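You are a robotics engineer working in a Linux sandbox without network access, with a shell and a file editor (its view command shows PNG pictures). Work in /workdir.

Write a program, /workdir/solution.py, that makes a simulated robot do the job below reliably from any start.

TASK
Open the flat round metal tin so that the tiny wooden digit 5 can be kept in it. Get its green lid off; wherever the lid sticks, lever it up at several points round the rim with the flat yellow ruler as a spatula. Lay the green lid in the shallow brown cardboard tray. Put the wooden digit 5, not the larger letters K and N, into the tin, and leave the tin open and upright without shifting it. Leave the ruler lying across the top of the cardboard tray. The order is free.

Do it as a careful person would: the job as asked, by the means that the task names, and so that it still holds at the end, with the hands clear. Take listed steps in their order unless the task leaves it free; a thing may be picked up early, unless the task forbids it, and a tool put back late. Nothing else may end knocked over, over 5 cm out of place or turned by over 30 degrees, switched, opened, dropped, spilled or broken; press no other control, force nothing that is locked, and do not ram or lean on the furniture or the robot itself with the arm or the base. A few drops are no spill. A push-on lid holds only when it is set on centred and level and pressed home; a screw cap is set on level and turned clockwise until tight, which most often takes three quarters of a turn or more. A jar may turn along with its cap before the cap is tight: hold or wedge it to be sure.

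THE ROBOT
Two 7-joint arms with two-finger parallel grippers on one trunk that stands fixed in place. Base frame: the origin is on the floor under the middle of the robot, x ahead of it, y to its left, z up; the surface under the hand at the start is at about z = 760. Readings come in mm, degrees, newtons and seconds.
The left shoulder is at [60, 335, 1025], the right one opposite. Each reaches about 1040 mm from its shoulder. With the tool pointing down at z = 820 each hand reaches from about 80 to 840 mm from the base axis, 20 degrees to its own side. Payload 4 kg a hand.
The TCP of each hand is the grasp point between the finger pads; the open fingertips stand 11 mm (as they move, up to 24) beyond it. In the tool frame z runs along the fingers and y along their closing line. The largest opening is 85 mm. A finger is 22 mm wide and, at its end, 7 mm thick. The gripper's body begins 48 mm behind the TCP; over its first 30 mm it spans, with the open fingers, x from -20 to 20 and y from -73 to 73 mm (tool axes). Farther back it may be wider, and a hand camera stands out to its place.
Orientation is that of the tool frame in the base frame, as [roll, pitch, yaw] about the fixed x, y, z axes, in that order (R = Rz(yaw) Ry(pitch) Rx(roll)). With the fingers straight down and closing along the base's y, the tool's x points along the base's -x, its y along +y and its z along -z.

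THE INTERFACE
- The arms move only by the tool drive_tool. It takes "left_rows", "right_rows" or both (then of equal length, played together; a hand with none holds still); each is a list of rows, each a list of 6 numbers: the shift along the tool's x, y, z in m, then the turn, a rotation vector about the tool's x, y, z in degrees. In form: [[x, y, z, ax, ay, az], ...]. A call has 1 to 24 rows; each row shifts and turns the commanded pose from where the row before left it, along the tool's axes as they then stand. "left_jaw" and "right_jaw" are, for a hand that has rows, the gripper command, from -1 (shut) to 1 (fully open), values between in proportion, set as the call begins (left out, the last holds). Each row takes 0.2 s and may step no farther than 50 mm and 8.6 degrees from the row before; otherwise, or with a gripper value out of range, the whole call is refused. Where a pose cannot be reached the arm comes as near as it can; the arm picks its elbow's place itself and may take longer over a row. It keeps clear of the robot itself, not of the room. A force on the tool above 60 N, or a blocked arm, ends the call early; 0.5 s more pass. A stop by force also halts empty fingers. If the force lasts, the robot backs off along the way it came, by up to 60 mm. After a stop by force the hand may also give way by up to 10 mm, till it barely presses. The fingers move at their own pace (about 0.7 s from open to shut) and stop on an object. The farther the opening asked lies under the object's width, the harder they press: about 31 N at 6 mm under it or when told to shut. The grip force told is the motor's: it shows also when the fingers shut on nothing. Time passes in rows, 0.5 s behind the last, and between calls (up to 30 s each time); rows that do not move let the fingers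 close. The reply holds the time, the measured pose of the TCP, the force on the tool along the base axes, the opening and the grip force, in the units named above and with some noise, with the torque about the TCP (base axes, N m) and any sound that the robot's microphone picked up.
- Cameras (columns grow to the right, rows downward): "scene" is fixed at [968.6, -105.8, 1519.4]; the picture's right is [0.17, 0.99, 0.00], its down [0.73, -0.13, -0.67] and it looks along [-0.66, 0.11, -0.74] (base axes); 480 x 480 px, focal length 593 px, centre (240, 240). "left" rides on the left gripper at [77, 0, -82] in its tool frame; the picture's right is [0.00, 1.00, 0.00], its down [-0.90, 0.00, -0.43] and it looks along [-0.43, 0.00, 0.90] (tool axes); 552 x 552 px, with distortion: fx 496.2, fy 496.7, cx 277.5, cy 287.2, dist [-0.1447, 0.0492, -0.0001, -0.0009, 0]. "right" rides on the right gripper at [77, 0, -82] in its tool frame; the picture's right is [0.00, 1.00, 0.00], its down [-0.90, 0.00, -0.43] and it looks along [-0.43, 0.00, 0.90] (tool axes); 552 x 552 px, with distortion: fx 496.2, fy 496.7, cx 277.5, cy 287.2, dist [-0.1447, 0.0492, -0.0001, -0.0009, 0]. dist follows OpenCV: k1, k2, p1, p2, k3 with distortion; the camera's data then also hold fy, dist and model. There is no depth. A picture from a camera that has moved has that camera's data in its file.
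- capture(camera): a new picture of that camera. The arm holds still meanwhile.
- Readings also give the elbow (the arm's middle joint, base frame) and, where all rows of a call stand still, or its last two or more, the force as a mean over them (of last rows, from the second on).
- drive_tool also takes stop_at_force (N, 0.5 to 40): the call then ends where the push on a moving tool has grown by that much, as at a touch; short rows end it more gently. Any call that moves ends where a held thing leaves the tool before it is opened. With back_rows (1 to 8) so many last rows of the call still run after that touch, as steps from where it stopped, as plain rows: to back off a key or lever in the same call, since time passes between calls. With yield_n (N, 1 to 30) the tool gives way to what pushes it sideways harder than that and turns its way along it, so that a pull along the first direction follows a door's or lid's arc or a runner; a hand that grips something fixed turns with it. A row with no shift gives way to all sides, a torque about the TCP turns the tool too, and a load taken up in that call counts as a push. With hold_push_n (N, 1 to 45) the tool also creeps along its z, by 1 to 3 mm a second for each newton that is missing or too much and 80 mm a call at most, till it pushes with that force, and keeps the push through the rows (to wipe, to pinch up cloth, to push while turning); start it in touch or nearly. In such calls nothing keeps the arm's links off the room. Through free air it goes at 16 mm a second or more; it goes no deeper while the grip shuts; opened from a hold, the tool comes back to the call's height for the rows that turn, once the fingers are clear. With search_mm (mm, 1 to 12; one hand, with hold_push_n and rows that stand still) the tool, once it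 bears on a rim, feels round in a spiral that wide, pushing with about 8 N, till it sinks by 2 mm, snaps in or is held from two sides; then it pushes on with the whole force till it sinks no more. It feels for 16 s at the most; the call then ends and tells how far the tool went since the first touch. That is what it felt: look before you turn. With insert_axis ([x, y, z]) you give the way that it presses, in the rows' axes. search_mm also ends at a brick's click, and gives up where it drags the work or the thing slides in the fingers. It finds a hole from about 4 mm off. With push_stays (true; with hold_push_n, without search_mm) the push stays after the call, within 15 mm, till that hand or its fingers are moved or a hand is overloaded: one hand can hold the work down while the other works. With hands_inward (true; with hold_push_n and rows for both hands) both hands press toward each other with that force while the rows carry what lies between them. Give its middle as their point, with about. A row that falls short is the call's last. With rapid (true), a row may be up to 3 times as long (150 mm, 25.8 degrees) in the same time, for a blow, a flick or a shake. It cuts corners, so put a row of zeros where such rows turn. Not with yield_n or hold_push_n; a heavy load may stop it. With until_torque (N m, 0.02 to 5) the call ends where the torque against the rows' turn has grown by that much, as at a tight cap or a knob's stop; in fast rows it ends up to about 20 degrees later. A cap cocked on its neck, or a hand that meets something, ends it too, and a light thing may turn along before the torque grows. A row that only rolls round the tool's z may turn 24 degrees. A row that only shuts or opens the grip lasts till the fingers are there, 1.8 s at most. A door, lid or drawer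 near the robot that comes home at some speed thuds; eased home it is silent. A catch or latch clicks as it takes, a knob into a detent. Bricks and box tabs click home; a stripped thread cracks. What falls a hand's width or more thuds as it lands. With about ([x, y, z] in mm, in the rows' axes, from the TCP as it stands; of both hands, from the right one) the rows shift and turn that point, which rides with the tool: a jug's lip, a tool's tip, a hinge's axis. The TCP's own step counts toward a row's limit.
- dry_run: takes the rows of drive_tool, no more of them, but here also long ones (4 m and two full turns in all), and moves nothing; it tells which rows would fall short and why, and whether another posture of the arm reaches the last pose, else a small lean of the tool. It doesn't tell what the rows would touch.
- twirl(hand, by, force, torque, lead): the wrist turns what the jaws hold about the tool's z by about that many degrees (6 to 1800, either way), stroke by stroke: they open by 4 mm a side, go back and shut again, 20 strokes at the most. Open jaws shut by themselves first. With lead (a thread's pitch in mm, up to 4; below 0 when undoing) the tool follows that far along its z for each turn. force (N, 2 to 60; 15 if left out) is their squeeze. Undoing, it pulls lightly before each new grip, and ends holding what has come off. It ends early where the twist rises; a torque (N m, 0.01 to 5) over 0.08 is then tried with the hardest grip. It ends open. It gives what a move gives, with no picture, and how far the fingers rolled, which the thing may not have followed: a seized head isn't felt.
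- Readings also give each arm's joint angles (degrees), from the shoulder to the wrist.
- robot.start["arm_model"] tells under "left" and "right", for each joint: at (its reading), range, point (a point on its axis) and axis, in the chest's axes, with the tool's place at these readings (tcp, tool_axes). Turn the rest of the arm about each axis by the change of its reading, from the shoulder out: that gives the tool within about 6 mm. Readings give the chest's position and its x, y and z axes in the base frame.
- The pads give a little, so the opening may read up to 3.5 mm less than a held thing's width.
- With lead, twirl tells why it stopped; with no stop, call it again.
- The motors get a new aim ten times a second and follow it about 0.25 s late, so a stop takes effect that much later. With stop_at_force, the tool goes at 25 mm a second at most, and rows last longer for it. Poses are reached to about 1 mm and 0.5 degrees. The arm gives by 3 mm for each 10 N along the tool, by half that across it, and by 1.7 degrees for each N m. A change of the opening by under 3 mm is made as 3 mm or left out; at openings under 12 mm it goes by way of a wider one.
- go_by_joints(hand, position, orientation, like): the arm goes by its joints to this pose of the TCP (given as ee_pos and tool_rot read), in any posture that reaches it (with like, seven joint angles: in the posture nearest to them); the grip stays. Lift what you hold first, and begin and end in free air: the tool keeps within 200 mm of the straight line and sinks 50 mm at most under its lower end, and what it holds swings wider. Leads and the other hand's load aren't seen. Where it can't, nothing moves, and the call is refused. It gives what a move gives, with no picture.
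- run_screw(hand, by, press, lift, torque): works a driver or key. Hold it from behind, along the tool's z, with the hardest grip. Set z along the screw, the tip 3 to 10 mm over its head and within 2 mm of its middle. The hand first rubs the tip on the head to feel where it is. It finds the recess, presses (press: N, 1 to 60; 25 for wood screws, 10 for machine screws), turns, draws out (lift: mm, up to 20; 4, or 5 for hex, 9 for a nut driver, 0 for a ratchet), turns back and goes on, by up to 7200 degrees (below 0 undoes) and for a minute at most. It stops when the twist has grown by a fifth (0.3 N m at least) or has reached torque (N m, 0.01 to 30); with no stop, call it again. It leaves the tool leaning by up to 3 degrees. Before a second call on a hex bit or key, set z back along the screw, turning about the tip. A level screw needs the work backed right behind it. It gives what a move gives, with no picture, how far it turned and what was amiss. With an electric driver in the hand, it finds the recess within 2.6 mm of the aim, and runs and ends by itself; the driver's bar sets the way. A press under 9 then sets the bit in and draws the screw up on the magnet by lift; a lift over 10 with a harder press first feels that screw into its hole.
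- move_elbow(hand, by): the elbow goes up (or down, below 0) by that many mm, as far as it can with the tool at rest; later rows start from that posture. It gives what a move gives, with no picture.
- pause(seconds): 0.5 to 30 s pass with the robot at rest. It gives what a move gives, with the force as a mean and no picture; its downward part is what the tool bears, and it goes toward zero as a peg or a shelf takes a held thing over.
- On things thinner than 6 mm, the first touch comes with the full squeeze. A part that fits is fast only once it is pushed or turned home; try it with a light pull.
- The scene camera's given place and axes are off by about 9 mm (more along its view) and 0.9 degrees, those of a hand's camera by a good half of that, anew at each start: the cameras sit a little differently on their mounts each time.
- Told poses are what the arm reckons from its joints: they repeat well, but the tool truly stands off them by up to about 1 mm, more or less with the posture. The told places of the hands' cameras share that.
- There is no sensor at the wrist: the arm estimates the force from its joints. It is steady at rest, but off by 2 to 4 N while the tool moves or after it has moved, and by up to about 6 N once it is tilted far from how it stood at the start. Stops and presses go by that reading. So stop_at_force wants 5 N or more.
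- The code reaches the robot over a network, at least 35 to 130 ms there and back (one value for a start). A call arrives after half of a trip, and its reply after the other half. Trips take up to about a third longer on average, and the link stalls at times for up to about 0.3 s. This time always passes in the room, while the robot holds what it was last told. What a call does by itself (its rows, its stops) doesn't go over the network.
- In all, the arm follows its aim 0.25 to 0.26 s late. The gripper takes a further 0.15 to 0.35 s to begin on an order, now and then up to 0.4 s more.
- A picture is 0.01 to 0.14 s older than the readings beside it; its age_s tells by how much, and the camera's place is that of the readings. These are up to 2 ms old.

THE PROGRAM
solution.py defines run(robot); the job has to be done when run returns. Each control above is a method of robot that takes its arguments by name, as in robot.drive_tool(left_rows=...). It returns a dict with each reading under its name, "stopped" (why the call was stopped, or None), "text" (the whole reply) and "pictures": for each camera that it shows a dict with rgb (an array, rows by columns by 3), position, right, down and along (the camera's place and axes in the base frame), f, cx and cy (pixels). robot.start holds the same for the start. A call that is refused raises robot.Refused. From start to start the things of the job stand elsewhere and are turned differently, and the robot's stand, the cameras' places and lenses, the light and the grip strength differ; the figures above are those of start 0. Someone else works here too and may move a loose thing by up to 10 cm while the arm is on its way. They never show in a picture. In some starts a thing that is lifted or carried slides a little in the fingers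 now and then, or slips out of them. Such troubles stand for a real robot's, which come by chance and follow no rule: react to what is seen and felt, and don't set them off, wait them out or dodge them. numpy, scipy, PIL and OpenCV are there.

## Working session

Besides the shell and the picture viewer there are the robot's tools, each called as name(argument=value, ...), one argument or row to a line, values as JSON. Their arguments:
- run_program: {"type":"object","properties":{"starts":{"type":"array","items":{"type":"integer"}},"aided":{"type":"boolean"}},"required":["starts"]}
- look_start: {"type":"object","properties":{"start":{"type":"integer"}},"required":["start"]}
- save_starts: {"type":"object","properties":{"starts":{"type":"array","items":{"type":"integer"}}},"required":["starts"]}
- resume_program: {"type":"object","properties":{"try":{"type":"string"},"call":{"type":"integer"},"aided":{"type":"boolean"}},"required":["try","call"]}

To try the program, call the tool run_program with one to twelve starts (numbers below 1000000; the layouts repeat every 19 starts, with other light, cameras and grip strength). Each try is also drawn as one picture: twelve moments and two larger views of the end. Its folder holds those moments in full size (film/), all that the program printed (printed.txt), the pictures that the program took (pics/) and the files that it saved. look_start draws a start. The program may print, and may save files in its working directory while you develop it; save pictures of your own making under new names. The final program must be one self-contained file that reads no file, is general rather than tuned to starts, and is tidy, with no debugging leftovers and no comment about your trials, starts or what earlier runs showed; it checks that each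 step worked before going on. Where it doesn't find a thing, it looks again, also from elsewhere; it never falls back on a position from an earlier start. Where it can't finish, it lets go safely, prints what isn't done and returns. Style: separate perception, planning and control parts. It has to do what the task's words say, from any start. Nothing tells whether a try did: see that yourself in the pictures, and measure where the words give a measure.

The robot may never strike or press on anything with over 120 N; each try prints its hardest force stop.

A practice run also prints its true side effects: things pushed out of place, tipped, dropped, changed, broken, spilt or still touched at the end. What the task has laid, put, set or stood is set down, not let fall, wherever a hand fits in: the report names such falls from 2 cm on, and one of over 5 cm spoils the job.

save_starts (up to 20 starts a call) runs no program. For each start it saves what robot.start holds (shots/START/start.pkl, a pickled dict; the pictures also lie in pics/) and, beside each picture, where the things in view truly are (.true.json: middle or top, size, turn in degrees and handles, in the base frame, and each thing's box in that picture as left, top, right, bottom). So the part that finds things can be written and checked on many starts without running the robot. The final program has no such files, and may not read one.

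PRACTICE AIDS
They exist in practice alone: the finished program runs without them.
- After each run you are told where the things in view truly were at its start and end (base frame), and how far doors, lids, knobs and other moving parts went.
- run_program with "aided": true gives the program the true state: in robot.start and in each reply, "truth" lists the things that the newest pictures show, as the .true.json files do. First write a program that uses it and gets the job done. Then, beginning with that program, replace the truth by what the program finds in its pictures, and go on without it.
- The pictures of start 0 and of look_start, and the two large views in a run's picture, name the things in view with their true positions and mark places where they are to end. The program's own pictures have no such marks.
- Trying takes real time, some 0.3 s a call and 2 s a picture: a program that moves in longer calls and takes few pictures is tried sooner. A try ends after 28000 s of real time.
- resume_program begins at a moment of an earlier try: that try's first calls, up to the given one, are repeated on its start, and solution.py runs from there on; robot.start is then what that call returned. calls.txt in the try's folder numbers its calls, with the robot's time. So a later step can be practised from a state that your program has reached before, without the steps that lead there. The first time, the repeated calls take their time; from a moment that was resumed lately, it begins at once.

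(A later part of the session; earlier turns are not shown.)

```bash
cd /workdir && wc -l src/*.py && cat src/a_head.py
```

```text
  166 src/a_head.py
  453 src/b_perc.py
  342 src/c_plan.py
  102 src/d_ctrl.py
  343 src/e_job.py
   54 src/z_dev.py
 1460 total
"""Open the tin, lay its lid in the tray, put the digit 5 in the tin, lay the ruler across the tray.

Lengths are in mm, angles in degrees and places in the base frame, unless a name says otherwise.
"""
import copy
import itertools
import math
from dataclasses import dataclass, field, replace
from functools import cached_property

import cv2
import numpy as np
from scipy.optimize import least_squares
from scipy.spatial.transform import Rotation

# ======================================================================================
# The things, the robot and plain geometry
# ======================================================================================

TABLE_Z = 760.0
LID_RADIUS, LID_HEIGHT = 33.0, 9.0
LID_SEAT_Z = TABLE_Z + 11.0          # lower edge of the lid while it sits on the tin
TIN_RADIUS, TIN_HEIGHT, TIN_FLOOR = 29.0, 15.0, 3.5
RULER_LENGTH, RULER_WIDTH, RULER_HEIGHT = 312.0, 34.0, 3.0
TRAY_LENGTH, TRAY_WIDTH, TRAY_HEIGHT, TRAY_FLOOR = 244.0, 134.0, 25.0, 4.0
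DIGIT_WIDTH, DIGIT_HEIGHT = 14.0, 3.0
DIGIT_WIDTHS = ((90, DIGIT_WIDTH), (75, 16.5), (105, 16.5), (60, 18.5), (120, 18.5), (0, 18.0))     # by the hand's yaw

FULL_OPENING = 85.0
SHOULDERS = {"left": np.array([60.0, 335.0]), "right": np.array([60.0, -335.0])}


def fingertip(opening):
    """How far the fingertips stand beyond the TCP at an opening."""
    return float(np.interp(opening, [0, 18, 24, 34, 42, 55, 66, 72, 85],
                           [24.2, 24.4, 24.0, 23.3, 22.3, 19.9, 17.4, 15.5, 11.0]))


def turn(vector):
    """The matrix of a rotation vector."""
    return Rotation.from_rotvec(np.asarray(vector, float), degrees=True).as_matrix()


def tool_axes(yaw, tilt=0.0):
    """The hand with its fingers down and its camera on the side away from the yaw; a tilt swings
    the fingertips toward the camera's side."""
    return turn([0, 0, yaw]) @ np.diag([-1.0, 1.0, -1.0]) @ turn([0, tilt, 0])


def heading(angle):
    return np.array([math.cos(math.radians(angle)), math.sin(math.radians(angle))])


def bearing(vector):
    return math.degrees(math.atan2(vector[1], vector[0]))


def nearest_turn(angle, to, period=360.0):
    """The angle plus whole periods, as near as can be to another."""
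    return to + (angle - to + period / 2) % period - period / 2


def lifted(xy, z):
    """Points of the plane, given a height."""
    xy = np.asarray(xy, float)
    return np.concatenate([xy, np.broadcast_to(np.asarray(z, float)[..., None], xy.shape[:-1] + (1,))], -1)


def distance(a, b):
    return float(np.linalg.norm(np.asarray(a)[:2] - np.asarray(b)[:2]))


@dataclass(frozen=True)
class Place:
    """How a thing lies: the middle of its underside, the direction of its length, and the angles
    at which its length and its width rise."""
    xy: np.ndarray
    yaw: float = 0.0
    z: float = TABLE_Z
    slope: float = 0.0
    roll: float = 0.0

    @property
    def axes(self):
        return np.array([heading(self.yaw), heading(self.yaw + 90)])

    @cached_property
    def frame(self):
        return Rotation.from_euler("xyz", [self.roll, -self.slope, self.yaw], degrees=True).as_matrix()

    def to_base(self, local):
        return self.xy + np.asarray(local, float) @ self.axes

    def to_local(self, xy):
        return (np.asarray(xy, float) - self.xy) @ self.axes.T

    def lies_on(self, level):
        return abs(self.z - level) + abs(self.slope) + abs(self.roll) < 0.1

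    def to_space(self, local, height=0.0):
        """Points of the thing, at a height above its underside, with its lean taken into account."""
        return lifted(self.xy, self.z) + lifted(local, height) @ self.frame.T


class Prism:
    """A disc or box, solid or only a wall: points of its outline, their outward normals, two heights."""

    def __init__(self, top, bottom=0.0, radius=0.0, length=0.0, width=0.0, wall=math.inf, spacing=3.0):
        self.top, self.bottom, self.wall = top, bottom, wall
        self.radius, self.length, self.width = radius, length, width
        if radius:
            self.normals = np.array([heading(angle) for angle in range(0, 360, 3)])
            self.points = radius * self.normals
            return
        points, normals = [], []
        for normal in np.array([[1.0, 0.0], [-1.0, 0.0], [0.0, 1.0], [0.0, -1.0]]):
            depth, span = (length, width) if normal[0] else (width, length)
            for along in np.linspace(4 - span / 2, span / 2 - 4, max(14, int(span / spacing))):
                points.append(normal * depth / 2 + normal[::-1] * along)
                normals.append(normal)
        self.points, self.normals = np.array(points), np.array(normals)
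        self.ends = self.normals[:, 0] != 0

    def gap(self, place, xy):
        """How far points of the plane lie from the shape; below 0 within it."""
        local = np.abs(place.to_local(xy))
        if self.radius:
            outside = np.linalg.norm(local, axis=-1) - self.radius
        else:
            beyond = local - [self.length / 2, self.width / 2]
            outside = np.linalg.norm(np.maximum(beyond, 0), axis=-1) + np.minimum(beyond.max(-1), 0)
        return np.maximum(outside, -outside - self.wall)

    def heights(self, place):
        """The heights of the underside, all round the outline."""
        return place.to_space(self.points)[:, 2]

    def summit(self, place):
        """The height of the highest point."""
        half = np.array([self.length, self.width]) / 2 + self.radius
        return place.z + self.top + half @ np.abs(place.frame[2, :2])

    def silhouette(self, place, eye):
        """Points and level normals of the outline against the background, as seen from a point."""
        sides = lifted(self.normals, 0.0) @ place.frame.T
        side_shows = ((eye - place.to_space(self.points)) * sides).sum(1) > 0
        points = place.to_space(self.points, np.where(side_shows, self.bottom, self.top))
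        return points, lifted(self.normals @ place.axes, 0.0)


LID = Prism(7.5, bottom=1.5, radius=32.0)     # its green part, above the bare bead of its edge
WHOLE_LID = Prism(LID_HEIGHT, radius=LID_RADIUS)
TIN = Prism(TIN_HEIGHT, bottom=TIN_HEIGHT, radius=TIN_RADIUS)
TRAY = Prism(TRAY_HEIGHT, length=TRAY_LENGTH, width=TRAY_WIDTH, spacing=4.0)
TRAY_WALL = Prism(TRAY_HEIGHT, length=TRAY_LENGTH, width=TRAY_WIDTH, wall=6.0)
TRAY_BOTTOM = Prism(TRAY_FLOOR, length=TRAY_LENGTH, width=TRAY_WIDTH)
RULER = Prism(RULER_HEIGHT, length=RULER_LENGTH, width=RULER_WIDTH)
DIGIT = Prism(DIGIT_HEIGHT, radius=8.0)


class Trouble(Exception):
    """A step did not go as it should."""


class Stuck(Trouble):
    """A step did not go as it should, and is unlikely to when tried again."""
```

```bash
cd /workdir && cat src/c_plan.py
```

```text
# ======================================================================================
# Planning
# ======================================================================================
# A pose of a hand is the array [x, y, z, yaw, tilt]; the yaw counts whole turns of the wrist.
# Costs are about 0 for what is easy and IMPOSSIBLE or more for what cannot be done.

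IMPOSSIBLE = 100.0
TRAVEL_Z = TABLE_Z + 125.0           # the TCP's height for moves with an empty hand
CARRY_LIFT = TRAY_HEIGHT + 10.0      # how far above the table the fingertips carry a thing
LEVER_OVERHANG = 45.0                # from the ruler's working end to the fingers
LEVER_LEAN = 8.0
SHAPES = {"tin": TIN, "lid": WHOLE_LID, "ruler": RULER, "digit": DIGIT}
GRIP_SLACK = {"lid": 14.0, "ruler": 7.0, "digit": 7.0}     # how much wider than a thing the fingers come down


def pose(xy, z, yaw, tilt=0.0):
    return np.array([xy[0], xy[1], z, yaw, tilt], float)


def raised(goal, by):
    return pose(goal, goal[2] + by, *goal[3:])


@dataclass
class Scene:
    """What is known of the table: where each thing was last, and which must be looked for again."""
    tin: Place = None
    lid: Place = None
    tray: Place = None
    ruler: Place = None
    digit: Place = None
    clutter: Clutter = None
    unsure: set = field(default_factory=set)

    def things(self, but=None):
        known = [(prism, getattr(self, name)) for name, prism in SHAPES.items() if name != but]
        return [(TRAY_WALL, self.tray), (TRAY_BOTTOM, self.tray)] + [thing for thing in known if thing[1]]

    def room(self, points, z, but):
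        """How far each of some points is from the things that reach above a height."""
        gaps = [prism.gap(place, points) for prism, place in self.things(but) if prism.summit(place) > z + 1]
        return np.min([np.full(points.shape[:-1], math.inf), *gaps], 0)

    def rested(self, name, place):
        """A thing's measured place, made exactly level if it lies on a surface of known height."""
        floor = TABLE_Z + TRAY_FLOOR * (TRAY.gap(self.tray, place.xy) < 0)
        if name == "digit":
            return replace(place, z=floor)
        levels, tolerance = ((floor, LID_SEAT_Z), 3.0) if name == "lid" else ((TABLE_Z, TABLE_Z + TRAY_HEIGHT), 4.5)
        for level in levels:
            if np.abs(SHAPES[name].heights(place) - level).max() < tolerance:
                return Place(place.xy, place.yaw, level)
        return place

    @property
    def lid_in_tray(self):
        return self.lid.lies_on(TABLE_Z + TRAY_FLOOR)

    @property
    def ruler_across_tray(self):
        """The ruler lies level on both long walls, near the tray's middle and more or less square to it."""
        along, across = np.abs(self.tray.to_local(self.ruler.xy))
        skew = abs(nearest_turn(self.ruler.yaw - self.tray.yaw - 90.0, 0.0, 180.0))
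        return self.ruler.lies_on(TABLE_Z + TRAY_HEIGHT) and along < 48 and across < 28 and skew < 35


@dataclass(frozen=True)
class Grip:
    """A way to hold a thing, in the thing's own axes."""
    name: str
    side: str
    spot: np.ndarray         # midway between the fingers
    turn: float              # the hand's yaw
    width: float
    depth: float = 0.0       # how far the fingertips reach below the thing's underside

    def contacts(self, place):
        return place.to_space(self.spot + np.outer([-0.5, 0.5], self.width * heading(self.turn + 90)))

    def span(self, place):
        """The opening at which the fingers meet the thing."""
        first, second = self.contacts(place)
        return distance(first, second) + SHAPES[self.name].top * abs(first[2] - second[2]) / self.width

    def tips(self, place):
        contacts = self.contacts(place)
        return lifted(contacts[:, :2].mean(0), max(contacts[:, 2].min() - self.depth, TABLE_Z))

    def on(self, place, near_yaw=None):
        """The pose of the hand for a place of the thing."""
        tips = self.tips(place)
        yaw = nearest_turn(place.yaw + self.turn, easy_yaw(self.side, tips[:2]) if near_yaw is None else near_yaw)
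        tilt = np.clip(-heading(self.turn) @ [place.slope, place.roll], -25.0, 25.0)
        tcp = tips - tool_axes(yaw, tilt)[:, 2] * fingertip(self.span(place))
        return pose(tcp, tcp[2], yaw, tilt)

    def under(self, hand_pose):
        """The place on the table under the thing, for a pose of the hand."""
        yaw = hand_pose[3] - self.turn
        return Place(Place(hand_pose[:2], yaw).to_base(-self.spot), yaw)

    @property
    def carry_z(self):
        return TABLE_Z + CARRY_LIFT + fingertip(self.width)


def easy_yaw(side, xy):
    """The yaw in the middle of the wrist's range."""
    return bearing(xy - SHOULDERS[side]) + (180.0 if side == "left" else -180.0)


def reach_at(z):
    """How far from its shoulder a hand that points down can work at a height."""
    return math.sqrt(712.0 ** 2 - (z - 715.0) ** 2)


def strain(side, goal):
    """The cost to an arm of working at a pose."""
    out, twist = distance(goal, SHOULDERS[side]), abs(goal[3] - easy_yaw(side, goal[:2]))
    return (IMPOSSIBLE * (not 250 < out < reach_at(TRAVEL_Z - 30) or twist > 155)
            + max(out - 640, 300 - out, 0) / 40 + max(twist - 110, 0) / 30 + twist / 1000)


def in_reach(side, goal):
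    """A pose, drawn toward the shoulder as far as the arm needs."""
    arm = goal[:2] - SHOULDERS[side]
    return pose(SHOULDERS[side] + arm * min(1.0, reach_at(goal[2]) / np.linalg.norm(arm)), *goal[2:])


def nearer_side(xy):
    return min(SHOULDERS, key=lambda side: distance(xy, SHOULDERS[side]))


def parking(side):
    sign = 1 if side == "left" else -1
    return pose([450.0, sign * 480.0], TABLE_Z + 200.0, sign * 130.0)


def survey_poses(side):
    y = 180.0 if side == "left" else -180.0
    return [pose([500.0, y], TABLE_Z + 290.0, 0.0, 10.0), pose([480.0, y], TABLE_Z + 270.0, 0.0, 35.0)]


def calibration_poses(side, xy):
    """Near and far views of a point, with the wrist at three quarter turns."""
    sign, poses = (1 if side == "left" else -1), []
    for yaw, height, ahead, aside in ((0, 190, 20, 50), (0, 85, 15, 0), (90, 190, -50, -60),
                                      (90, 90, 30, 0), (180, 170, 60, 40), (180, 85, -5, -10)):
        spot = Place(xy, sign * yaw).to_base([ahead, aside])
        poses.append(in_reach(side, pose(spot, TABLE_Z + height, sign * yaw)))
    return poses


def viewpoint(side, xy, height, swing=0.0, slope=0.4):
    """A pose from which the hand's camera sees a point well clear of the fingers."""
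    yaw = easy_yaw(side, xy) + swing
    return in_reach(side, pose(xy + heading(yaw) * (77.0 - slope * (height + 82.0)), TABLE_Z + height, yaw))


def lookouts(side, last_seen):
    """Where to look for a thing, as (side, pose): round its last place, then all over the table."""
    if last_seen:
        for swing in (-45.0, 45.0, 120.0, -120.0):
            yield side, viewpoint(side, last_seen.xy, 210.0, swing)
    for y, x in ((350, 380), (170, 400), (170, 560), (-30, 560), (-30, 360), (-250, 380), (-250, 560)):
        xy = np.array([x, y], float)
        for swing in (0.0, 80.0):
            yield nearer_side(xy), viewpoint(nearer_side(xy), xy, 200.0, swing)


def cheapest(options, what):
    """The choice of the cheapest of some (cost, choice) pairs, unless none can be done."""
    cost, choice = min(options, key=lambda option: option[0], default=(math.inf, None))
    if cost >= IMPOSSIBLE:
        raise Stuck(f"there is no room {what}")
    return choice


def grip_cost(scene, grip, place, near_yaw=None):
    """The cost of bringing the fingers down round a thing at a place."""
    goal, tips = grip.on(place, near_yaw), grip.tips(place)
    across = grip.span(place) / 2 + np.linspace(0, GRIP_SLACK[grip.name] / 2 + 10, 5)
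    prints = Place(tips[:2], goal[3]).to_base([[x, y] for x in (-11, -4, 4, 11) for y in (*across, *-across)])
    room = scene.room(prints, tips[2], grip.name).min()
    cost = strain(grip.side, goal) + IMPOSSIBLE * (room < 1) + max(10 - room, 0) / 2
    if tips[2] < TABLE_Z + 7:
        off_table = np.mean(prints[:, 0] < scene.clutter.table_edge)
        cost += 30 * scene.clutter.share(prints) + 4 * off_table + IMPOSSIBLE * (off_table > 0.8)
    return cost


def footprint(name, margin):
    """Points on and round a thing, in its own axes."""
    half = np.abs(SHAPES[name].points).max(0) + margin
    points = np.stack(np.meshgrid(*(np.linspace(-h, h, int(h / 6) + 3) for h in half)), -1).reshape(-1, 2)
    return points[SHAPES[name].gap(Place(np.zeros(2)), points) < margin + 2]


def plan_lift(scene, grip, start):
    """The first few mm of lifting; a ruler that has got under the lid's edge is drawn out first."""
    place = getattr(scene, grip.name)
    if grip.name == "ruler" and place.lies_on(TABLE_Z) and WHOLE_LID.gap(scene.lid, place.to_base(RULER.points)).min() < 3:
        half = np.array([RULER_LENGTH, RULER_WIDTH]) / 2
        away = heading(bearing(place.to_base(np.clip(place.to_local(scene.lid.xy), -half, half)) - scene.lid.xy))
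        return [raised(start, 3.0), pose(start[:2] + 10.0 * away, start[2] + 3.0, *start[3:])]
    return [raised(start, 7.0)]


def plan_carry(scene, grip, start, goal):
    """A way for a held thing that passes over little else, and where on it to turn: (cost, poses)."""
    body, options = footprint(grip.name, 10.0), []
    length, swing = distance(start, goal), goal[3] - start[3]
    sideways = heading(bearing(goal[:2] - start[:2]) + 90)
    for aside, (first_turn, last_turn) in itertools.product((0.0, 0.2, -0.2, 0.4, -0.4), ((0, 0), (0, 1), (1, 1))):
        corner = (start[:2] + goal[:2]) / 2 + aside * length * sideways
        turns = [(start, first_turn), (corner, first_turn), (corner, last_turn), (goal, last_turn), (goal, 1)]
        path = [in_reach(grip.side, pose(xy, goal[2], start[3] + share * swing, goal[4])) for xy, share in turns]
        steps = np.concatenate([np.linspace(a, b, 2 + int(np.linalg.norm(b - a) / 10))[1:]
                                for a, b in zip([start] + path, path)])
        places = [grip.under(step) for step in steps]
        swept = np.array([place.to_base(body) for place in places])
        crossings = (scene.room(swept, TABLE_Z, grip.name) < 0).any(1).sum()
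        off_table = sum(place.xy[0] < scene.clutter.table_edge + 25 for place in places)
        to_arm = min(np.linalg.norm(swept - base, axis=-1).min() for base in SHOULDERS.values())
        cost = (crossings / 5 + off_table + len(steps) * (scene.clutter.share(swept) + 1 / 40)
                + max(100 - to_arm, 0) / 4 + max(strain(grip.side, step) for step in path) / 2)
        options.append((cost, path))
    return min(options, key=lambda option: option[0])


def plan_put_down(scene, grip, hand_pose):
    """A bare place on the table for the held thing, near to where it is."""
    body, options = footprint(grip.name, 0.0), []
    for shift, swing in itertools.product(grid_of((175, 175), 25.0).reshape(-1, 2), (0, 25, -25, 60, -60)):
        goal = pose(hand_pose[:2] + shift, 0.0, hand_pose[3] + swing)
        place = grip.under(goal)
        points = place.to_base(body)
        room, to_edge = scene.room(points, TABLE_Z, grip.name).min(), place.xy[0] - scene.clutter.table_edge
        if room > 5 and to_edge > 35:
            cost = (np.linalg.norm(shift) / 25 + abs(swing) / 12 + max(32 - room, 0) / 4 + strain(grip.side, goal)
                    + 200 * scene.clutter.share(points) + 20 * np.mean(points[:, 0] < scene.clutter.table_edge))
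            options.append((cost, place))
    options = sorted(options, key=lambda option: option[0])[:20]
    return cheapest([(cost + grip_cost(scene, grip, place, hand_pose[3]), place) for cost, place in options],
                    f"to put the {grip.name} down")


def plan_lever_points(scene):
    """Three directions round the tin, as far apart as the ruler's tail has room to swing."""
    def free(yaw):
        body = Place(scene.tin.xy + heading(yaw) * (48.0 + RULER_LENGTH / 2), yaw).to_base(footprint("ruler", 10.0))
        hand = pose(scene.tin.xy + heading(yaw) * (48.0 + LEVER_OVERHANG), 0.0, yaw)
        return (TRAY.gap(scene.tray, body).min() > 5 and scene.clutter.share(body) < 0.1
                and strain("left", hand) < IMPOSSIBLE)

    arcs = [list(arc) for ok, arc in itertools.groupby(range(85, 250, 5), free) if ok]
    arc = cheapest([(IMPOSSIBLE if len(arc) < 9 else -len(arc), arc) for arc in arcs], "to lever at the lid")
    return list(np.linspace(arc[0], arc[-1], 3))


def lever_start(scene, grip, direction):
    """The pose above the first lever point, with the ruler's tail a little raised."""
    overhang = RULER_LENGTH / 2 - abs(grip.spot[0])
    return pose(scene.tin.xy + heading(direction) * (46.0 + overhang), grip.carry_z, direction, -3.0)


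def plan_lever_grip(scene, directions):
    """At which end to take the ruler, and the lever points in the order that suits it."""
    options = []
    for end, overhang in itertools.product((1, -1), (LEVER_OVERHANG, 38.0, 55.0)):
        spot = np.array([end * (RULER_LENGTH / 2 - overhang), 0.0])
        grip = Grip("ruler", "left", spot, 90.0 + 90.0 * end, RULER_WIDTH)
        taking = grip_cost(scene, grip, scene.ruler) + abs(overhang - LEVER_OVERHANG) / 5
        for points in (directions, directions[::-1]):
            carrying, _ = plan_carry(scene, grip, grip.on(scene.ruler), lever_start(scene, grip, points[0]))
            options.append((taking + min(carrying, IMPOSSIBLE / 2), (grip, points)))
    return cheapest(options, "to take the ruler by an end")


def lever_pose(lid, direction, held, radius, height, lean=LEVER_LEAN):
    """The pose that puts the top of the held ruler's tip at a radius from the lid's middle and a
    height above the table, with the ruler's tail raised by an angle."""
    tip, tilt = held.to_space([-RULER_LENGTH / 2, 0.0], RULER_HEIGHT), held.slope - lean
    target = lifted(lid.xy + heading(direction) * radius, TABLE_Z + height)
    tcp = target - tool_axes(direction, tilt) @ tool_axes(0.0).T @ tip
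    return pose(tcp, tcp[2], direction, tilt)


def plan_lid_transfer(scene):
    """How to take the lid, and its place in the tray with the fingers along the tray's length."""
    rest_xy = min(scene.tray.to_base([[-25.0, 0.0], [25.0, 0.0]]), key=lambda xy: distance(xy, scene.lid.xy))
    options = []
    for side, turn_ in itertools.product(SHOULDERS, range(0, 360, 10)):
        grip = Grip("lid", side, np.zeros(2), turn_, 2 * LID_RADIUS, depth=-1.0)
        yaw = grip.on(scene.lid)[3]
        rest_yaw = nearest_turn(scene.tray.yaw + 90, yaw, 180.0)
        askew = np.ptp(grip.contacts(scene.lid)[:, 2])
        cost = (grip_cost(scene, grip, scene.lid) + strain(side, pose(rest_xy, 0.0, rest_yaw))
                + abs(rest_yaw - yaw) / 60 + askew + (side == "left"))
        options.append((cost, (grip, Place(rest_xy, rest_yaw - turn_, TABLE_Z + TRAY_FLOOR))))
    return cheapest(options, "to take the lid")


def plan_digit_grip(scene):
    """How to take the digit: across its width and about its middle, if there is room for that."""
    options = []
    for side, flip, (turn_, width), shift in itertools.product(SHOULDERS, (0, 180), DIGIT_WIDTHS, (0, 4, -4, 7, -7)):
        grip = Grip("digit", side, shift * heading(turn_), turn_ + flip, width)
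        at_tin = pose(scene.tin.xy, 0.0, grip.on(scene.digit)[3])
        cost = (grip_cost(scene, grip, scene.digit) + strain(side, at_tin)
                + (width - DIGIT_WIDTH) / 2 + 2 * (turn_ % 90 != 0) + abs(shift) / 2)
        options.append((cost, grip))
    return cheapest(options, "to take the digit")


def ruler_grips(scene):
    """The ways to take the ruler, with their costs: near its middle, and as deep as it can be had."""
    options = []
    for side, along, turn_, depth in itertools.product(SHOULDERS, range(-120, 121, 30), (0.0, 180.0), (6.0, 1.5)):
        grip = Grip("ruler", side, np.array([along, 0.0]), turn_, RULER_WIDTH)
        grip = replace(grip, depth=min(depth, grip.tips(scene.ruler)[2] - TABLE_Z))
        options.append((grip_cost(scene, grip, scene.ruler) + abs(along) / 30 - grip.depth / 3 + 2, grip))
    return [option for option in options if option[0] < IMPOSSIBLE]


def plan_ruler_transfer(scene):
    """How to take the ruler, and its place: squarely across the tray's middle, clear of tin and digit."""
    rests = []
    for skew, shift, slide in itertools.product((0, 15, -15, 28, -28), (0, 20, -20, 40, -40), (0, 20, -20)):
        rest = Place(scene.tray.to_base([shift, slide]), scene.tray.yaw + 90 + skew, TABLE_Z + TRAY_HEIGHT)
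        in_way = sum(max(42 - RULER.gap(rest, place.xy), 0) for place in (scene.tin, scene.digit) if place)
        rests.append((abs(skew) / 5 + (abs(shift) + abs(slide)) / 20 + in_way, rest))
    options = []
    for (taking, grip), (cost, rest), flip in itertools.product(
            sorted(ruler_grips(scene), key=lambda option: option[0])[:40],
            sorted(rests, key=lambda option: option[0])[:10], (0, 180)):
        rest, yaw = replace(rest, yaw=rest.yaw + flip), grip.on(scene.ruler)[3]
        goal = grip.on(rest, yaw)
        options.append((taking + cost + strain(grip.side, goal) + abs(goal[3] - yaw) / 90, (grip, rest)))
    return cheapest(options, "to take the ruler to the tray")
```

```bash
cd /workdir && cat src/d_ctrl.py src/z_dev.py
```

```text
# ======================================================================================
# Control
# ======================================================================================

# A pace is the most that one row may shift and turn.
FREE_PACE, CARRY_PACE, CLOSE_PACE = (45.0, 7.5), (18.0, 4.0), (5.0, 2.0)
FINE_PACE, TOUCH_PACE = (1.5, 1.0), (1.0, 1.0)
STILL = [0.0] * 6


class Hand:
    """One arm with its gripper and camera."""

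    def __init__(self, robot, side):
        self.robot, self.side = robot, side
        self.held_width = None
        self._read(robot.start, 0.0)
        self.camera = Camera(robot.start["pictures"][side], self.pose[:3], self.tool)

    def _read(self, reply, yaw_about):
        self.tool = Rotation.from_euler("xyz", reply[f"{self.side}_tool_rot"], degrees=True).as_matrix()
        yaw = nearest_turn(bearing(self.tool[:, 1]) - 90.0, yaw_about)
        self.pose = np.array([*reply[f"{self.side}_ee_pos"], yaw, math.degrees(math.asin(self.tool[2, 0]))])
        self.opening = reply[f"{self.side}_width"]
        self.squeeze = reply[f"{self.side}_grasp_force"]

    def _drive(self, rows, yaw_about, **options):
        try:
            reply = self.robot.drive_tool(**{f"{self.side}_rows": rows}, **options)
        except self.robot.Refused as refusal:
            raise Trouble(f"a move was refused: {refusal}") from refusal
        self._read(reply, yaw_about)
        if self.held_width and (self.squeeze < 4 or self.opening < self.held_width - 3):
            self.held_width = None
            raise Trouble("the load has left the fingers")
        return reply["stopped"]

    def _follow(self, goals, pace, **options):
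        """Go through poses in straight lines; why the robot stopped on the way, or None."""
        poses = [self.pose]
        for goal in goals:
            change = goal - poses[-1]
            count = math.ceil(max(np.linalg.norm(change[:3]) / pace[0], np.linalg.norm(change[3:]) / pace[1]))
            poses.extend(np.linspace(poses[-1], goal, count + 1)[1:])
        poses.append(poses[-1])
        tools = [self.tool] + [tool_axes(*step[3:]) for step in poses[1:]]
        rows = [[*((b - a)[:3] @ before / 1000).tolist(),
                 *Rotation.from_matrix(before.T @ after).as_rotvec(degrees=True).tolist()]
                for a, b, before, after in zip(poses, poses[1:], tools, tools[1:])]
        for first in range(0, len(rows), 24):
            last = min(first + 24, len(rows))
            stopped = self._drive(rows[first:last], (poses[first][3] + poses[last][3]) / 2, **options)
            if stopped:
                return stopped
        return None

    def move(self, *goals, pace=FREE_PACE, **options):
        stopped = self._follow(goals, pace, **options)
        miss = self.pose - goals[-1]
        if stopped or np.linalg.norm(miss[:3]) > 12 or np.linalg.norm(miss[3:]) > 4:
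            raise Trouble(f"the {self.side} hand did not get there: {stopped or 'out of reach'}")

    def settle(self, goal, pace=CLOSE_PACE, **options):
        """Move, then take out what the arm has missed."""
        self.move(goal, pace=pace, **options)
        for _ in range(2):
            if np.abs(self.pose - goal).max() < 0.7:
                break
            self.move(goal, pace=pace)

    def at_height(self, z):
        return pose(self.pose, z, *self.pose[3:])

    def travel(self, goal):
        """Take the empty hand to a pose, passing over all that stands on the table."""
        z = max(TRAVEL_Z, min(goal[2], self.pose[2]))
        way = [self.at_height(max(z, self.pose[2])), pose(goal, max(z, goal[2]), *goal[3:])]
        self.move(*[in_reach(self.side, step) for step in way], goal)

    def feel_down(self, level, under):
        """Sink to a height, then slowly up to some way under it, until something is touched; whether
        something was."""
        near = self.pose[2] < level + 7.0
        return bool((not near and self._follow([self.at_height(level + 5.0)], CLOSE_PACE, stop_at_force=6.0))
                    or self._follow([self.at_height(level - under)], TOUCH_PACE, stop_at_force=5.0))

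    def set_opening(self, opening):
        self.held_width = None
        self._drive([STILL] * 3, self.pose[3], **{f"{self.side}_jaw": min(2 * opening / FULL_OPENING - 1, 1.0)})

    def shut_on(self, least, most, under):
        """Shut the fingers to less than a thing's width, and check that they hold something that wide."""
        self.set_opening(least - under)
        if self.squeeze < 6 or not least - 2 < self.opening < most + 3:
            raise Trouble("the fingers did not shut on the thing")
        self.held_width = self.opening

    def look(self):
        picture = self.robot.capture(camera=self.side)["pictures"][self.side]
        return View(picture, self.camera, self.pose[:3], self.opening)


# ---------------- development tracing (not part of the final program)
import pickle, traceback, sys, time
np.set_printoptions(precision=1, suppress=True, linewidth=200)
_LOG = []; _LOOKS = []; _TRUTH = {}
_print = print
def _say(*a): _LOG.append(' '.join(str(x) for x in a))
def print(*a): _say('!!', *a); _print(*a)
def _fmt(x):
    if isinstance(x, Place): return f"P({x.xy[0]:.1f},{x.xy[1]:.1f},yaw {x.yaw:.1f},z {x.z:.1f}" + (f",sl {x.slope:.1f},ro {x.roll:.1f})" if x.slope or x.roll else ")")
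    if isinstance(x, Grip): return f"G({x.side[0]},{x.spot},turn {x.turn:.0f},w {x.width},d {x.depth:.1f})"
    if isinstance(x, (tuple, list)): return '(' + ','.join(_fmt(i) for i in x) + ')'
    return str(x)
def _tr(n):
    t = _TRUTH.get(n)
    return t and f"{n}={t['centre'][:2]},{t.get('yaw')},t{t.get('tilt')},z{t.get('foot_top_z')}"
def _wrap(name, truth=None):
    f = globals()[name]
    def g(*a, **k):
        t0 = time.process_time(); r = f(*a, **k); dt = time.process_time() - t0; _say('   ', name, _fmt(r), f'[{dt:.1f}s]' if dt > 1 else '', getattr(g, 'info', ''), truth and _tr(truth) or ''); return r
    globals()[name] = g
for _n, _t in dict(find_lid='tin lid', find_loose_lid='tin lid', track_lid='tin lid', calibrate=None, find_open_tin='needle tin', find_tray='box lid', find_ruler='ruler', find_loose_ruler='ruler', track_ruler='ruler',
                   track_held_ruler='ruler', find_digit='wooden digit five', track_digit='wooden digit five', digit_in_tin='wooden digit five', plan_lever_points=None, plan_lever_grip=None,
                   plan_lid_transfer=None, plan_digit_grip=None, plan_ruler_transfer=None, plan_put_down=None).items(): _wrap(_n, _t)
FINDERS.update(tray=find_tray, lid=find_loose_lid, ruler=find_loose_ruler); TRACKERS.update(lid=track_lid, ruler=track_ruler, digit=track_digit)
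class _Spy:
    def __init__(s, r): s.r = r; s.start = r.start; s.Refused = r.Refused; s.n = 0; s.pics = 0
    def drive_tool(s, **k):
        s.n += 1; rep = s.r.drive_tool(**k); h = 'left' if 'left_rows' in k else 'right'; s.t = rep['t']
        ex = [l[:150] for l in rep['text'].split('\n') if not l.startswith(('t:', 'left_', 'right_', 'chest', 'truth', 'left joints', 'right joints', 'stopped in'))]
        fr = sys._getframe(); names = []
        while fr:
            if isinstance(fr.f_locals.get('self'), Job): names.append(fr.f_code.co_name)
            fr = fr.f_back
        _say(f"{s.n:3d} t={rep['t']:.0f} {names[0]} {h[0]} n={len(k[h + '_rows'])} p={rep[h + '_ee_pos']} yaw={rep[h + '_tool_rot'][2]} F={rep[h + '_ft_force']} w={rep[h + '_width']} g={rep[h + '_grasp_force']} j={[round(j) for j in rep[h + '_joint angles']]}", (rep['stopped'] or '')[:70], ex or '')
        return rep
    def capture(s, **k):
        s.n += 1; rep = s.r.capture(**k); s.last = rep['pictures'][k['camera']]
        for t in rep.get('truth') or []:
            if 'centre' in t: _TRUTH[t['name']] = t
        return rep
_look = Hand.look
def _look2(self):
    v = _look(self); _LOOKS.append(dict(n=self.robot.n, side=self.side, pic=self.robot.last, tcp=v.tcp, opening=v.opening, truth=dict(_TRUTH)))
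    _say(f"{self.robot.n:3d} look #{len(_LOOKS) - 1}", *( [_tr('tin lid'), _tr('needle tin'), _tr('ruler')] if sys._getframe(1).f_code.co_name == 'prise' else [])); return v
Hand.look = _look2
def run(robot):
    spy = _Spy(robot); job = Job(spy)
    try: job.run()
    except Exception: print(traceback.format_exc())
    _print('t', round(spy.t), 'calls', spy.n, 'pics', len(_LOOKS))
    open('log.txt', 'w').write('\n'.join(_LOG) + '\n')
    pickle.dump(dict(looks=_LOOKS, cams={s: vars(h.camera) for s, h in job.hands.items()}), open('looks.pkl', 'wb'))
```

```bash
cd /workdir && cat src/e_job.py
```

```text
# ======================================================================================
# The job
# ======================================================================================

PATIENCE = 20        # the number of setbacks that one step may have; being stuck counts as seven
FINDERS = {"tin": lambda views: find_open_tin(views[:1]), "tray": find_tray, "lid": find_loose_lid,
           "ruler": find_loose_ruler, "digit": lambda views: find_digit(views[:1])}
TRACKERS = {"lid": track_lid, "ruler": track_ruler, "digit": track_digit}


class Job:
    """The steps of the job. Each looks, acts and checks, and raises Trouble if it must be tried again."""

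    def __init__(self, robot):
        self.hands = {side: Hand(robot, side) for side in SHOULDERS}
        self.hand = self.hands["left"]       # the one at work; the other keeps out of the way
        self.scene = Scene()
        self.grip = None                     # the grip on the thing that was last taken, until it is left
        self.levered = []                    # the directions at which the lid has been levered up

    # ---- running the steps

    def run(self):
        found = self.attempt(self.survey)
        opened = found and self.attempt(self.open_tin)
        results = {"laying the lid in the tray": opened,
                   "laying the ruler across the tray": found and self.attempt(self.lay_ruler),
                   "putting the digit 5 into the tin": opened and self.attempt(self.store_digit),
                   "taking the hands clear": self.attempt(self.park)}
        undone = [name for name, done in results.items() if not done]
        print("Not done: " + "; ".join(undone) + "." if undone else "The job is done.")

    def attempt(self, step):
        """Try a step until it works, with the hand emptied safely after each failure; whether it did."""
        setbacks = 0
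        while setbacks < PATIENCE:
            try:
                step()
                return True
            except Exception as trouble:
                #DEV
                if not isinstance(trouble, Trouble): print(traceback.format_exc())
                #END
                print(f"Trouble: {trouble}")
                setbacks += 1 if type(trouble) is Trouble else 7
                self.let_go()
        return False

    def let_go(self):
        """Set down what the hand holds, at a bare place if possible, and lift the hand clear."""
        for action in (self.put_aside, self.put_down, self.withdraw):
            try:
                if self.hand.held_width or action == self.withdraw:
                    action()
            except Trouble as trouble:
                print(f"Trouble in letting go: {trouble}")

    def park(self):
        self.hand.travel(parking(self.hand.side))

    def use(self, side):
        if side != self.hand.side:
            self.park()
            self.hand = self.hands[side]
        return self.hand

    # ---- looking

    def look_from(self, side, goal):
        hand = self.use(side)
        hand.travel(goal)
        if hand.opening < FULL_OPENING - 6:
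            hand.set_opening(FULL_OPENING)
        return hand.look()

    def side_for(self, xy):
        """The hand to look at a point with: the one at work, unless it is too far off."""
        return self.hand.side if distance(xy, SHOULDERS[self.hand.side]) < 620 else nearer_side(xy)

    def look_for(self, name, find, last_seen=None):
        """Look for a thing from one place after another until it is found."""
        views = []
        for side, goal in lookouts(last_seen and self.side_for(last_seen.xy), last_seen):
            views = [self.look_from(side, goal)] + views[:2]
            place = find(views)
            if place:
                return place
        raise Stuck(f"the {name} is nowhere to be seen")

    def locate(self, *names):
        """Look again for those of some things that may have moved."""
        scene = self.scene
        for name in names:
            if name in scene.unsure:
                place = self.look_for(name, FINDERS[name], getattr(scene, name))
                setattr(scene, name, scene.rested(name, place) if name in TRACKERS else place)
                scene.unsure.discard(name)

    def survey(self):
        """Find the things, and use the closed tin to calibrate both cameras."""
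        scene, views = self.scene, []
        for side in ("left", "right"):
            own = [self.look_from(side, goal) for goal in survey_poses(side)]
            self.hand.camera.table_tint = learn_table_tint(own)
            views += own
        lid = find_lid(views) or self.look_for("lid", find_lid)
        for side in ("right", "left"):
            hand, own = self.use(side), []
            for goal in calibration_poses(side, lid.xy):
                hand.move(goal)
                own.append(hand.look())
            lid = calibrate(own, lid)
            if lid is None:
                raise Trouble("the views of the lid do not agree")
            views += own
        scene.lid, scene.tin = lid, Place(lid.xy)
        scene.tray = find_tray(views) or self.look_for("tray", find_tray)
        scene.ruler = find_ruler(views) or self.look_for("ruler", find_ruler)
        scene.digit = find_digit(views[:4]) or find_digit(views[4:])
        scene.unsure = set() if scene.digit else {"digit"}
        scene.clutter = Clutter(views, scene.things())

    # ---- taking things and putting them down

    def close_in(self, grip):
        """Come down over a thing in stages, checking at each that it is still there; the pose to grip it."""
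        hand, name, place = self.use(grip.side), grip.name, getattr(self.scene, grip.name)
        self.scene.unsure.add(name)
        goal = grip.on(place)
        hand.travel(in_reach(grip.side, pose(goal, max(TRAVEL_Z - 20.0, goal[2] + 70.0), goal[3])))
        hand.set_opening(grip.span(place) + GRIP_SLACK[name])
        for last_stage in (False, True):
            if last_stage:
                over = grip.depth + SHAPES[name].top + np.ptp(grip.contacts(place)[:, 2]) + 10.0
                hand.move(raised(goal, over + 25.0))
                hand.move(raised(goal, over), pace=CLOSE_PACE, stop_at_force=10.0)
            place = TRACKERS[name](hand.look(), place)
            if place is None:
                raise Trouble(f"the {name} is not where it was")
            goal = grip.on(place, goal[3])
        setattr(self.scene, name, place)
        return goal

    def take(self, grip):
        """Grip a thing and lift it a little; a thin one with the fingertips pressed on what it lies on."""
        goal = self.close_in(grip)
        hand, place = self.hand, getattr(self.scene, grip.name)
        span = grip.span(place)
        hand.settle(raised(goal, 6.0 + max(grip.depth, 0.0) + 5.0 * (grip.name == "lid")))
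        if grip.depth == 0 or grip.tips(place)[2] < TABLE_Z + 0.5:
            growth = fingertip(span) - fingertip(hand.opening)
            if not hand.feel_down(goal[2] - growth, 7.0) or hand.pose[2] > goal[2] + 2.0:
                raise Trouble(f"the fingertips did not come down beside the {grip.name}")
            hand.move(raised(hand.pose, growth - 1.0))
        else:
            hand.move(goal, pace=(2.5, 1.0), stop_at_force=8.0)
        hand.shut_on(DIGIT_WIDTH if grip.name == "digit" else span - 0.3 * (grip.width - span), span,
                     4.0 if grip.name == "digit" else 6.5)
        self.grip = grip
        hand.move(*plan_lift(self.scene, grip, hand.pose), pace=(2.0, 1.0))

    def carry(self, goal):
        """Take the held thing to above a pose, low over the table."""
        hand, z = self.hand, self.grip.carry_z
        hand.move(pose(hand.pose, z, hand.pose[3], goal[4]), pace=(7.0, 2.0))
        hand.move(*plan_carry(self.scene, self.grip, hand.pose, pose(goal, z, *goal[3:]))[1], pace=CARRY_PACE)

    def put_aside(self, tilt=0.0):
        """Lay the held thing on a bare place nearby, given the hand's tilt at which it is level."""
        goal = self.grip.on(plan_put_down(self.scene, self.grip, self.hand.pose), self.hand.pose[3])
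        self.carry(pose(goal, *goal[2:4], tilt))
        self.put_down()

    def put_down(self):
        hand = self.hand
        hand.feel_down(TABLE_Z + fingertip(hand.held_width), 2.0)
        hand.set_opening(hand.opening + 6.0)

    def withdraw(self):
        """Note where the load was left, and lift the empty hand."""
        hand = self.hand
        if self.grip:
            setattr(self.scene, self.grip.name, self.grip.under(hand.pose))
            self.grip = None
        if hand.squeeze > 4:
            hand.set_opening(hand.opening + 4.0)
        if hand.pose[2] < TRAVEL_Z - 50:
            hand.move(raised(hand.pose, 12.0), pace=(3.0, 1.0))
            hand.move(hand.at_height(TRAVEL_Z - 40), pace=CARRY_PACE)

    # ---- the lid

    def open_tin(self):
        scene = self.scene
        self.locate("tray", "ruler")
        if not scene.ruler.lies_on(TABLE_Z):
            self.take(cheapest(ruler_grips(scene), "to take the ruler"))
            self.put_aside()
            self.withdraw()
            self.locate("ruler")
        self.locate("lid")
        if scene.lid.lies_on(LID_SEAT_Z) and len(self.levered) < 3:
            scene.tin = Place(scene.lid.xy)
            self.lever_lid()
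        if not scene.lid_in_tray:
            self.move_lid()

    def lever_lid(self):
        """Take the ruler by an end, lever the lid up at three points, and lay the ruler down again."""
        scene, points = self.scene, plan_lever_points(self.scene)
        fresh = [point for point in points if all(abs(point - done) > 12 for done in self.levered)]
        grip, directions = plan_lever_grip(scene, fresh or points)
        self.take(grip)
        self.carry(lever_start(scene, grip, directions[0]))
        hand = self.hand
        held = self.sight_lever(Place(np.array([abs(grip.spot[0]), 0.0]), 0.0, -fingertip(RULER_WIDTH)))
        for direction in directions:
            arc = np.linspace(hand.pose[3], direction, 8)
            hand.move(*[lever_pose(scene.lid, step, held, 48.0, 13.0) for step in arc], pace=(8.0, 4.0))
            hand.settle(lever_pose(scene.lid, direction, held, 40.0, 6.5))
            held = self.sight_lever(held)
            self.prise(direction, held)
            self.levered.append(direction)
        self.put_aside(held.slope)
        self.withdraw()
        scene.unsure.discard("ruler")

    def sight_lever(self, held):
        """See that the lid is still there, and how the ruler now lies in the hand."""
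        view = self.hand.look()
        lid, held = track_lid(view, self.scene.lid), track_held_ruler(view, held)
        if lid is None or distance(lid.xy, self.scene.tin.xy) > 5:
            self.scene.unsure.add("lid")
            raise Trouble("the lid is not where it was")
        if held is None or abs(held.slope) > 6:
            raise Trouble("the ruler has slid in the fingers")
        self.scene.lid = lid
        return held

    def prise(self, direction, held):
        """Slip the ruler's tip under the lid's edge, lift that edge, let it down and draw the tip out."""
        hand, lid = self.hand, self.scene.lid
        under = lever_pose(lid, direction, held, TIN_RADIUS + 1.4, 6.5)
        hand.move(lever_pose(lid, direction, held, 37.0, 6.5), under, pace=FINE_PACE, stop_at_force=10.0)
        if np.dot(hand.pose[:2] - under[:2], heading(direction)) > 1.8:
            hand.move(lever_pose(lid, direction, held, 44.0, 6.5), pace=FINE_PACE)
            raise Trouble("the ruler's tip did not get under the lid's edge")
        hand.move(lever_pose(lid, direction, held, TIN_RADIUS + 1.4, 13.5, LEVER_LEAN - 3.0), pace=FINE_PACE)
        #DEV
        hand.look()
        #END
        hand.move(under, lever_pose(lid, direction, held, 44.0, 6.5), pace=(2.0, 1.0))

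    def move_lid(self):
        """Lift the lid, see that the tin stays behind, and lay the lid in the tray."""
        scene = self.scene
        grip, rest = plan_lid_transfer(scene)
        self.take(grip)
        hand = self.hand
        if distance(scene.lid.xy, scene.tin.xy) < 10:
            seat = hand.pose
            self.carry(pose(seat[:2] + 48.0 * heading(seat[3]), 0.0, seat[3]))
            tin = find_open_tin([hand.look()], scene.tin)
            if tin is None:
                self.carry(seat)
                self.put_down()
                self.levered.clear()
                raise Trouble("the tin has come up with the lid")
            scene.tin = tin
        else:
            scene.unsure.add("tin")
        goal = grip.on(rest, hand.pose[3])
        self.carry(goal)
        scene.unsure.add("tray")
        if not hand.feel_down(goal[2], 4.0) or hand.pose[2] > goal[2] + 10.0:
            raise Trouble("the lid did not come down on the tray's floor")
        hand.set_opening(hand.opening + 8.0)
        self.withdraw()
        self.locate("tray", "lid")
        if not scene.lid_in_tray:
            raise Trouble("the lid is not in the tray")

    # ---- the ruler's last place

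    def lay_ruler(self):
        scene = self.scene
        self.locate("tray", "ruler")
        if scene.ruler_across_tray:
            return
        grip, rest = plan_ruler_transfer(scene)
        self.take(grip)
        goal = grip.on(rest, self.hand.pose[3])
        self.carry(goal)
        scene.unsure.add("tray")
        if not self.hand.feel_down(goal[2], 7.0):
            raise Trouble("the ruler did not come down on the tray's walls")
        self.hand.set_opening(RULER_WIDTH + GRIP_SLACK["ruler"])
        self.withdraw()
        self.locate("tray", "ruler")
        if not scene.ruler_across_tray:
            raise Trouble("the ruler does not lie across the tray")

    # ---- the digit

    def store_digit(self):
        scene = self.scene
        self.locate("tin")
        if scene.digit and distance(scene.digit.xy, scene.tin.xy) < 60 and self.digit_is_stored():
            return
        self.locate("digit")
        grip = plan_digit_grip(scene)
        self.take(grip)
        hand = self.hand
        self.carry(pose(scene.tin.xy, 0.0, hand.pose[3]))
        tin = find_open_tin([hand.look()], scene.tin)
        if tin is None:
            scene.unsure.add("tin")
            raise Trouble("the tin is not where it was")
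        scene.tin, floor = tin, TABLE_Z + TIN_FLOOR + fingertip(grip.width)
        hand.settle(pose(tin.xy, floor + TIN_HEIGHT + 3.0, hand.pose[3]))
        hand.feel_down(floor, 1.5)
        if hand.pose[2] > floor + 8.0:
            raise Trouble("the fingers did not get down into the tin")
        hand.set_opening(hand.opening + 3.6)
        self.withdraw()
        if not self.digit_is_stored():
            raise Trouble("the digit is not in the tin")

    def digit_is_stored(self):
        """Look into the tin, from several sides if need be."""
        tin, side = self.scene.tin, self.side_for(self.scene.tin.xy)
        for swing in (0.0, 70.0, -70.0):
            view = self.look_from(side, viewpoint(side, tin.xy, 90.0, swing, slope=0.15))
            seen = find_open_tin([view], tin)
            if seen and digit_in_tin(view, seen):
                return True
        return False


def run(robot):
    Job(robot).run()
```

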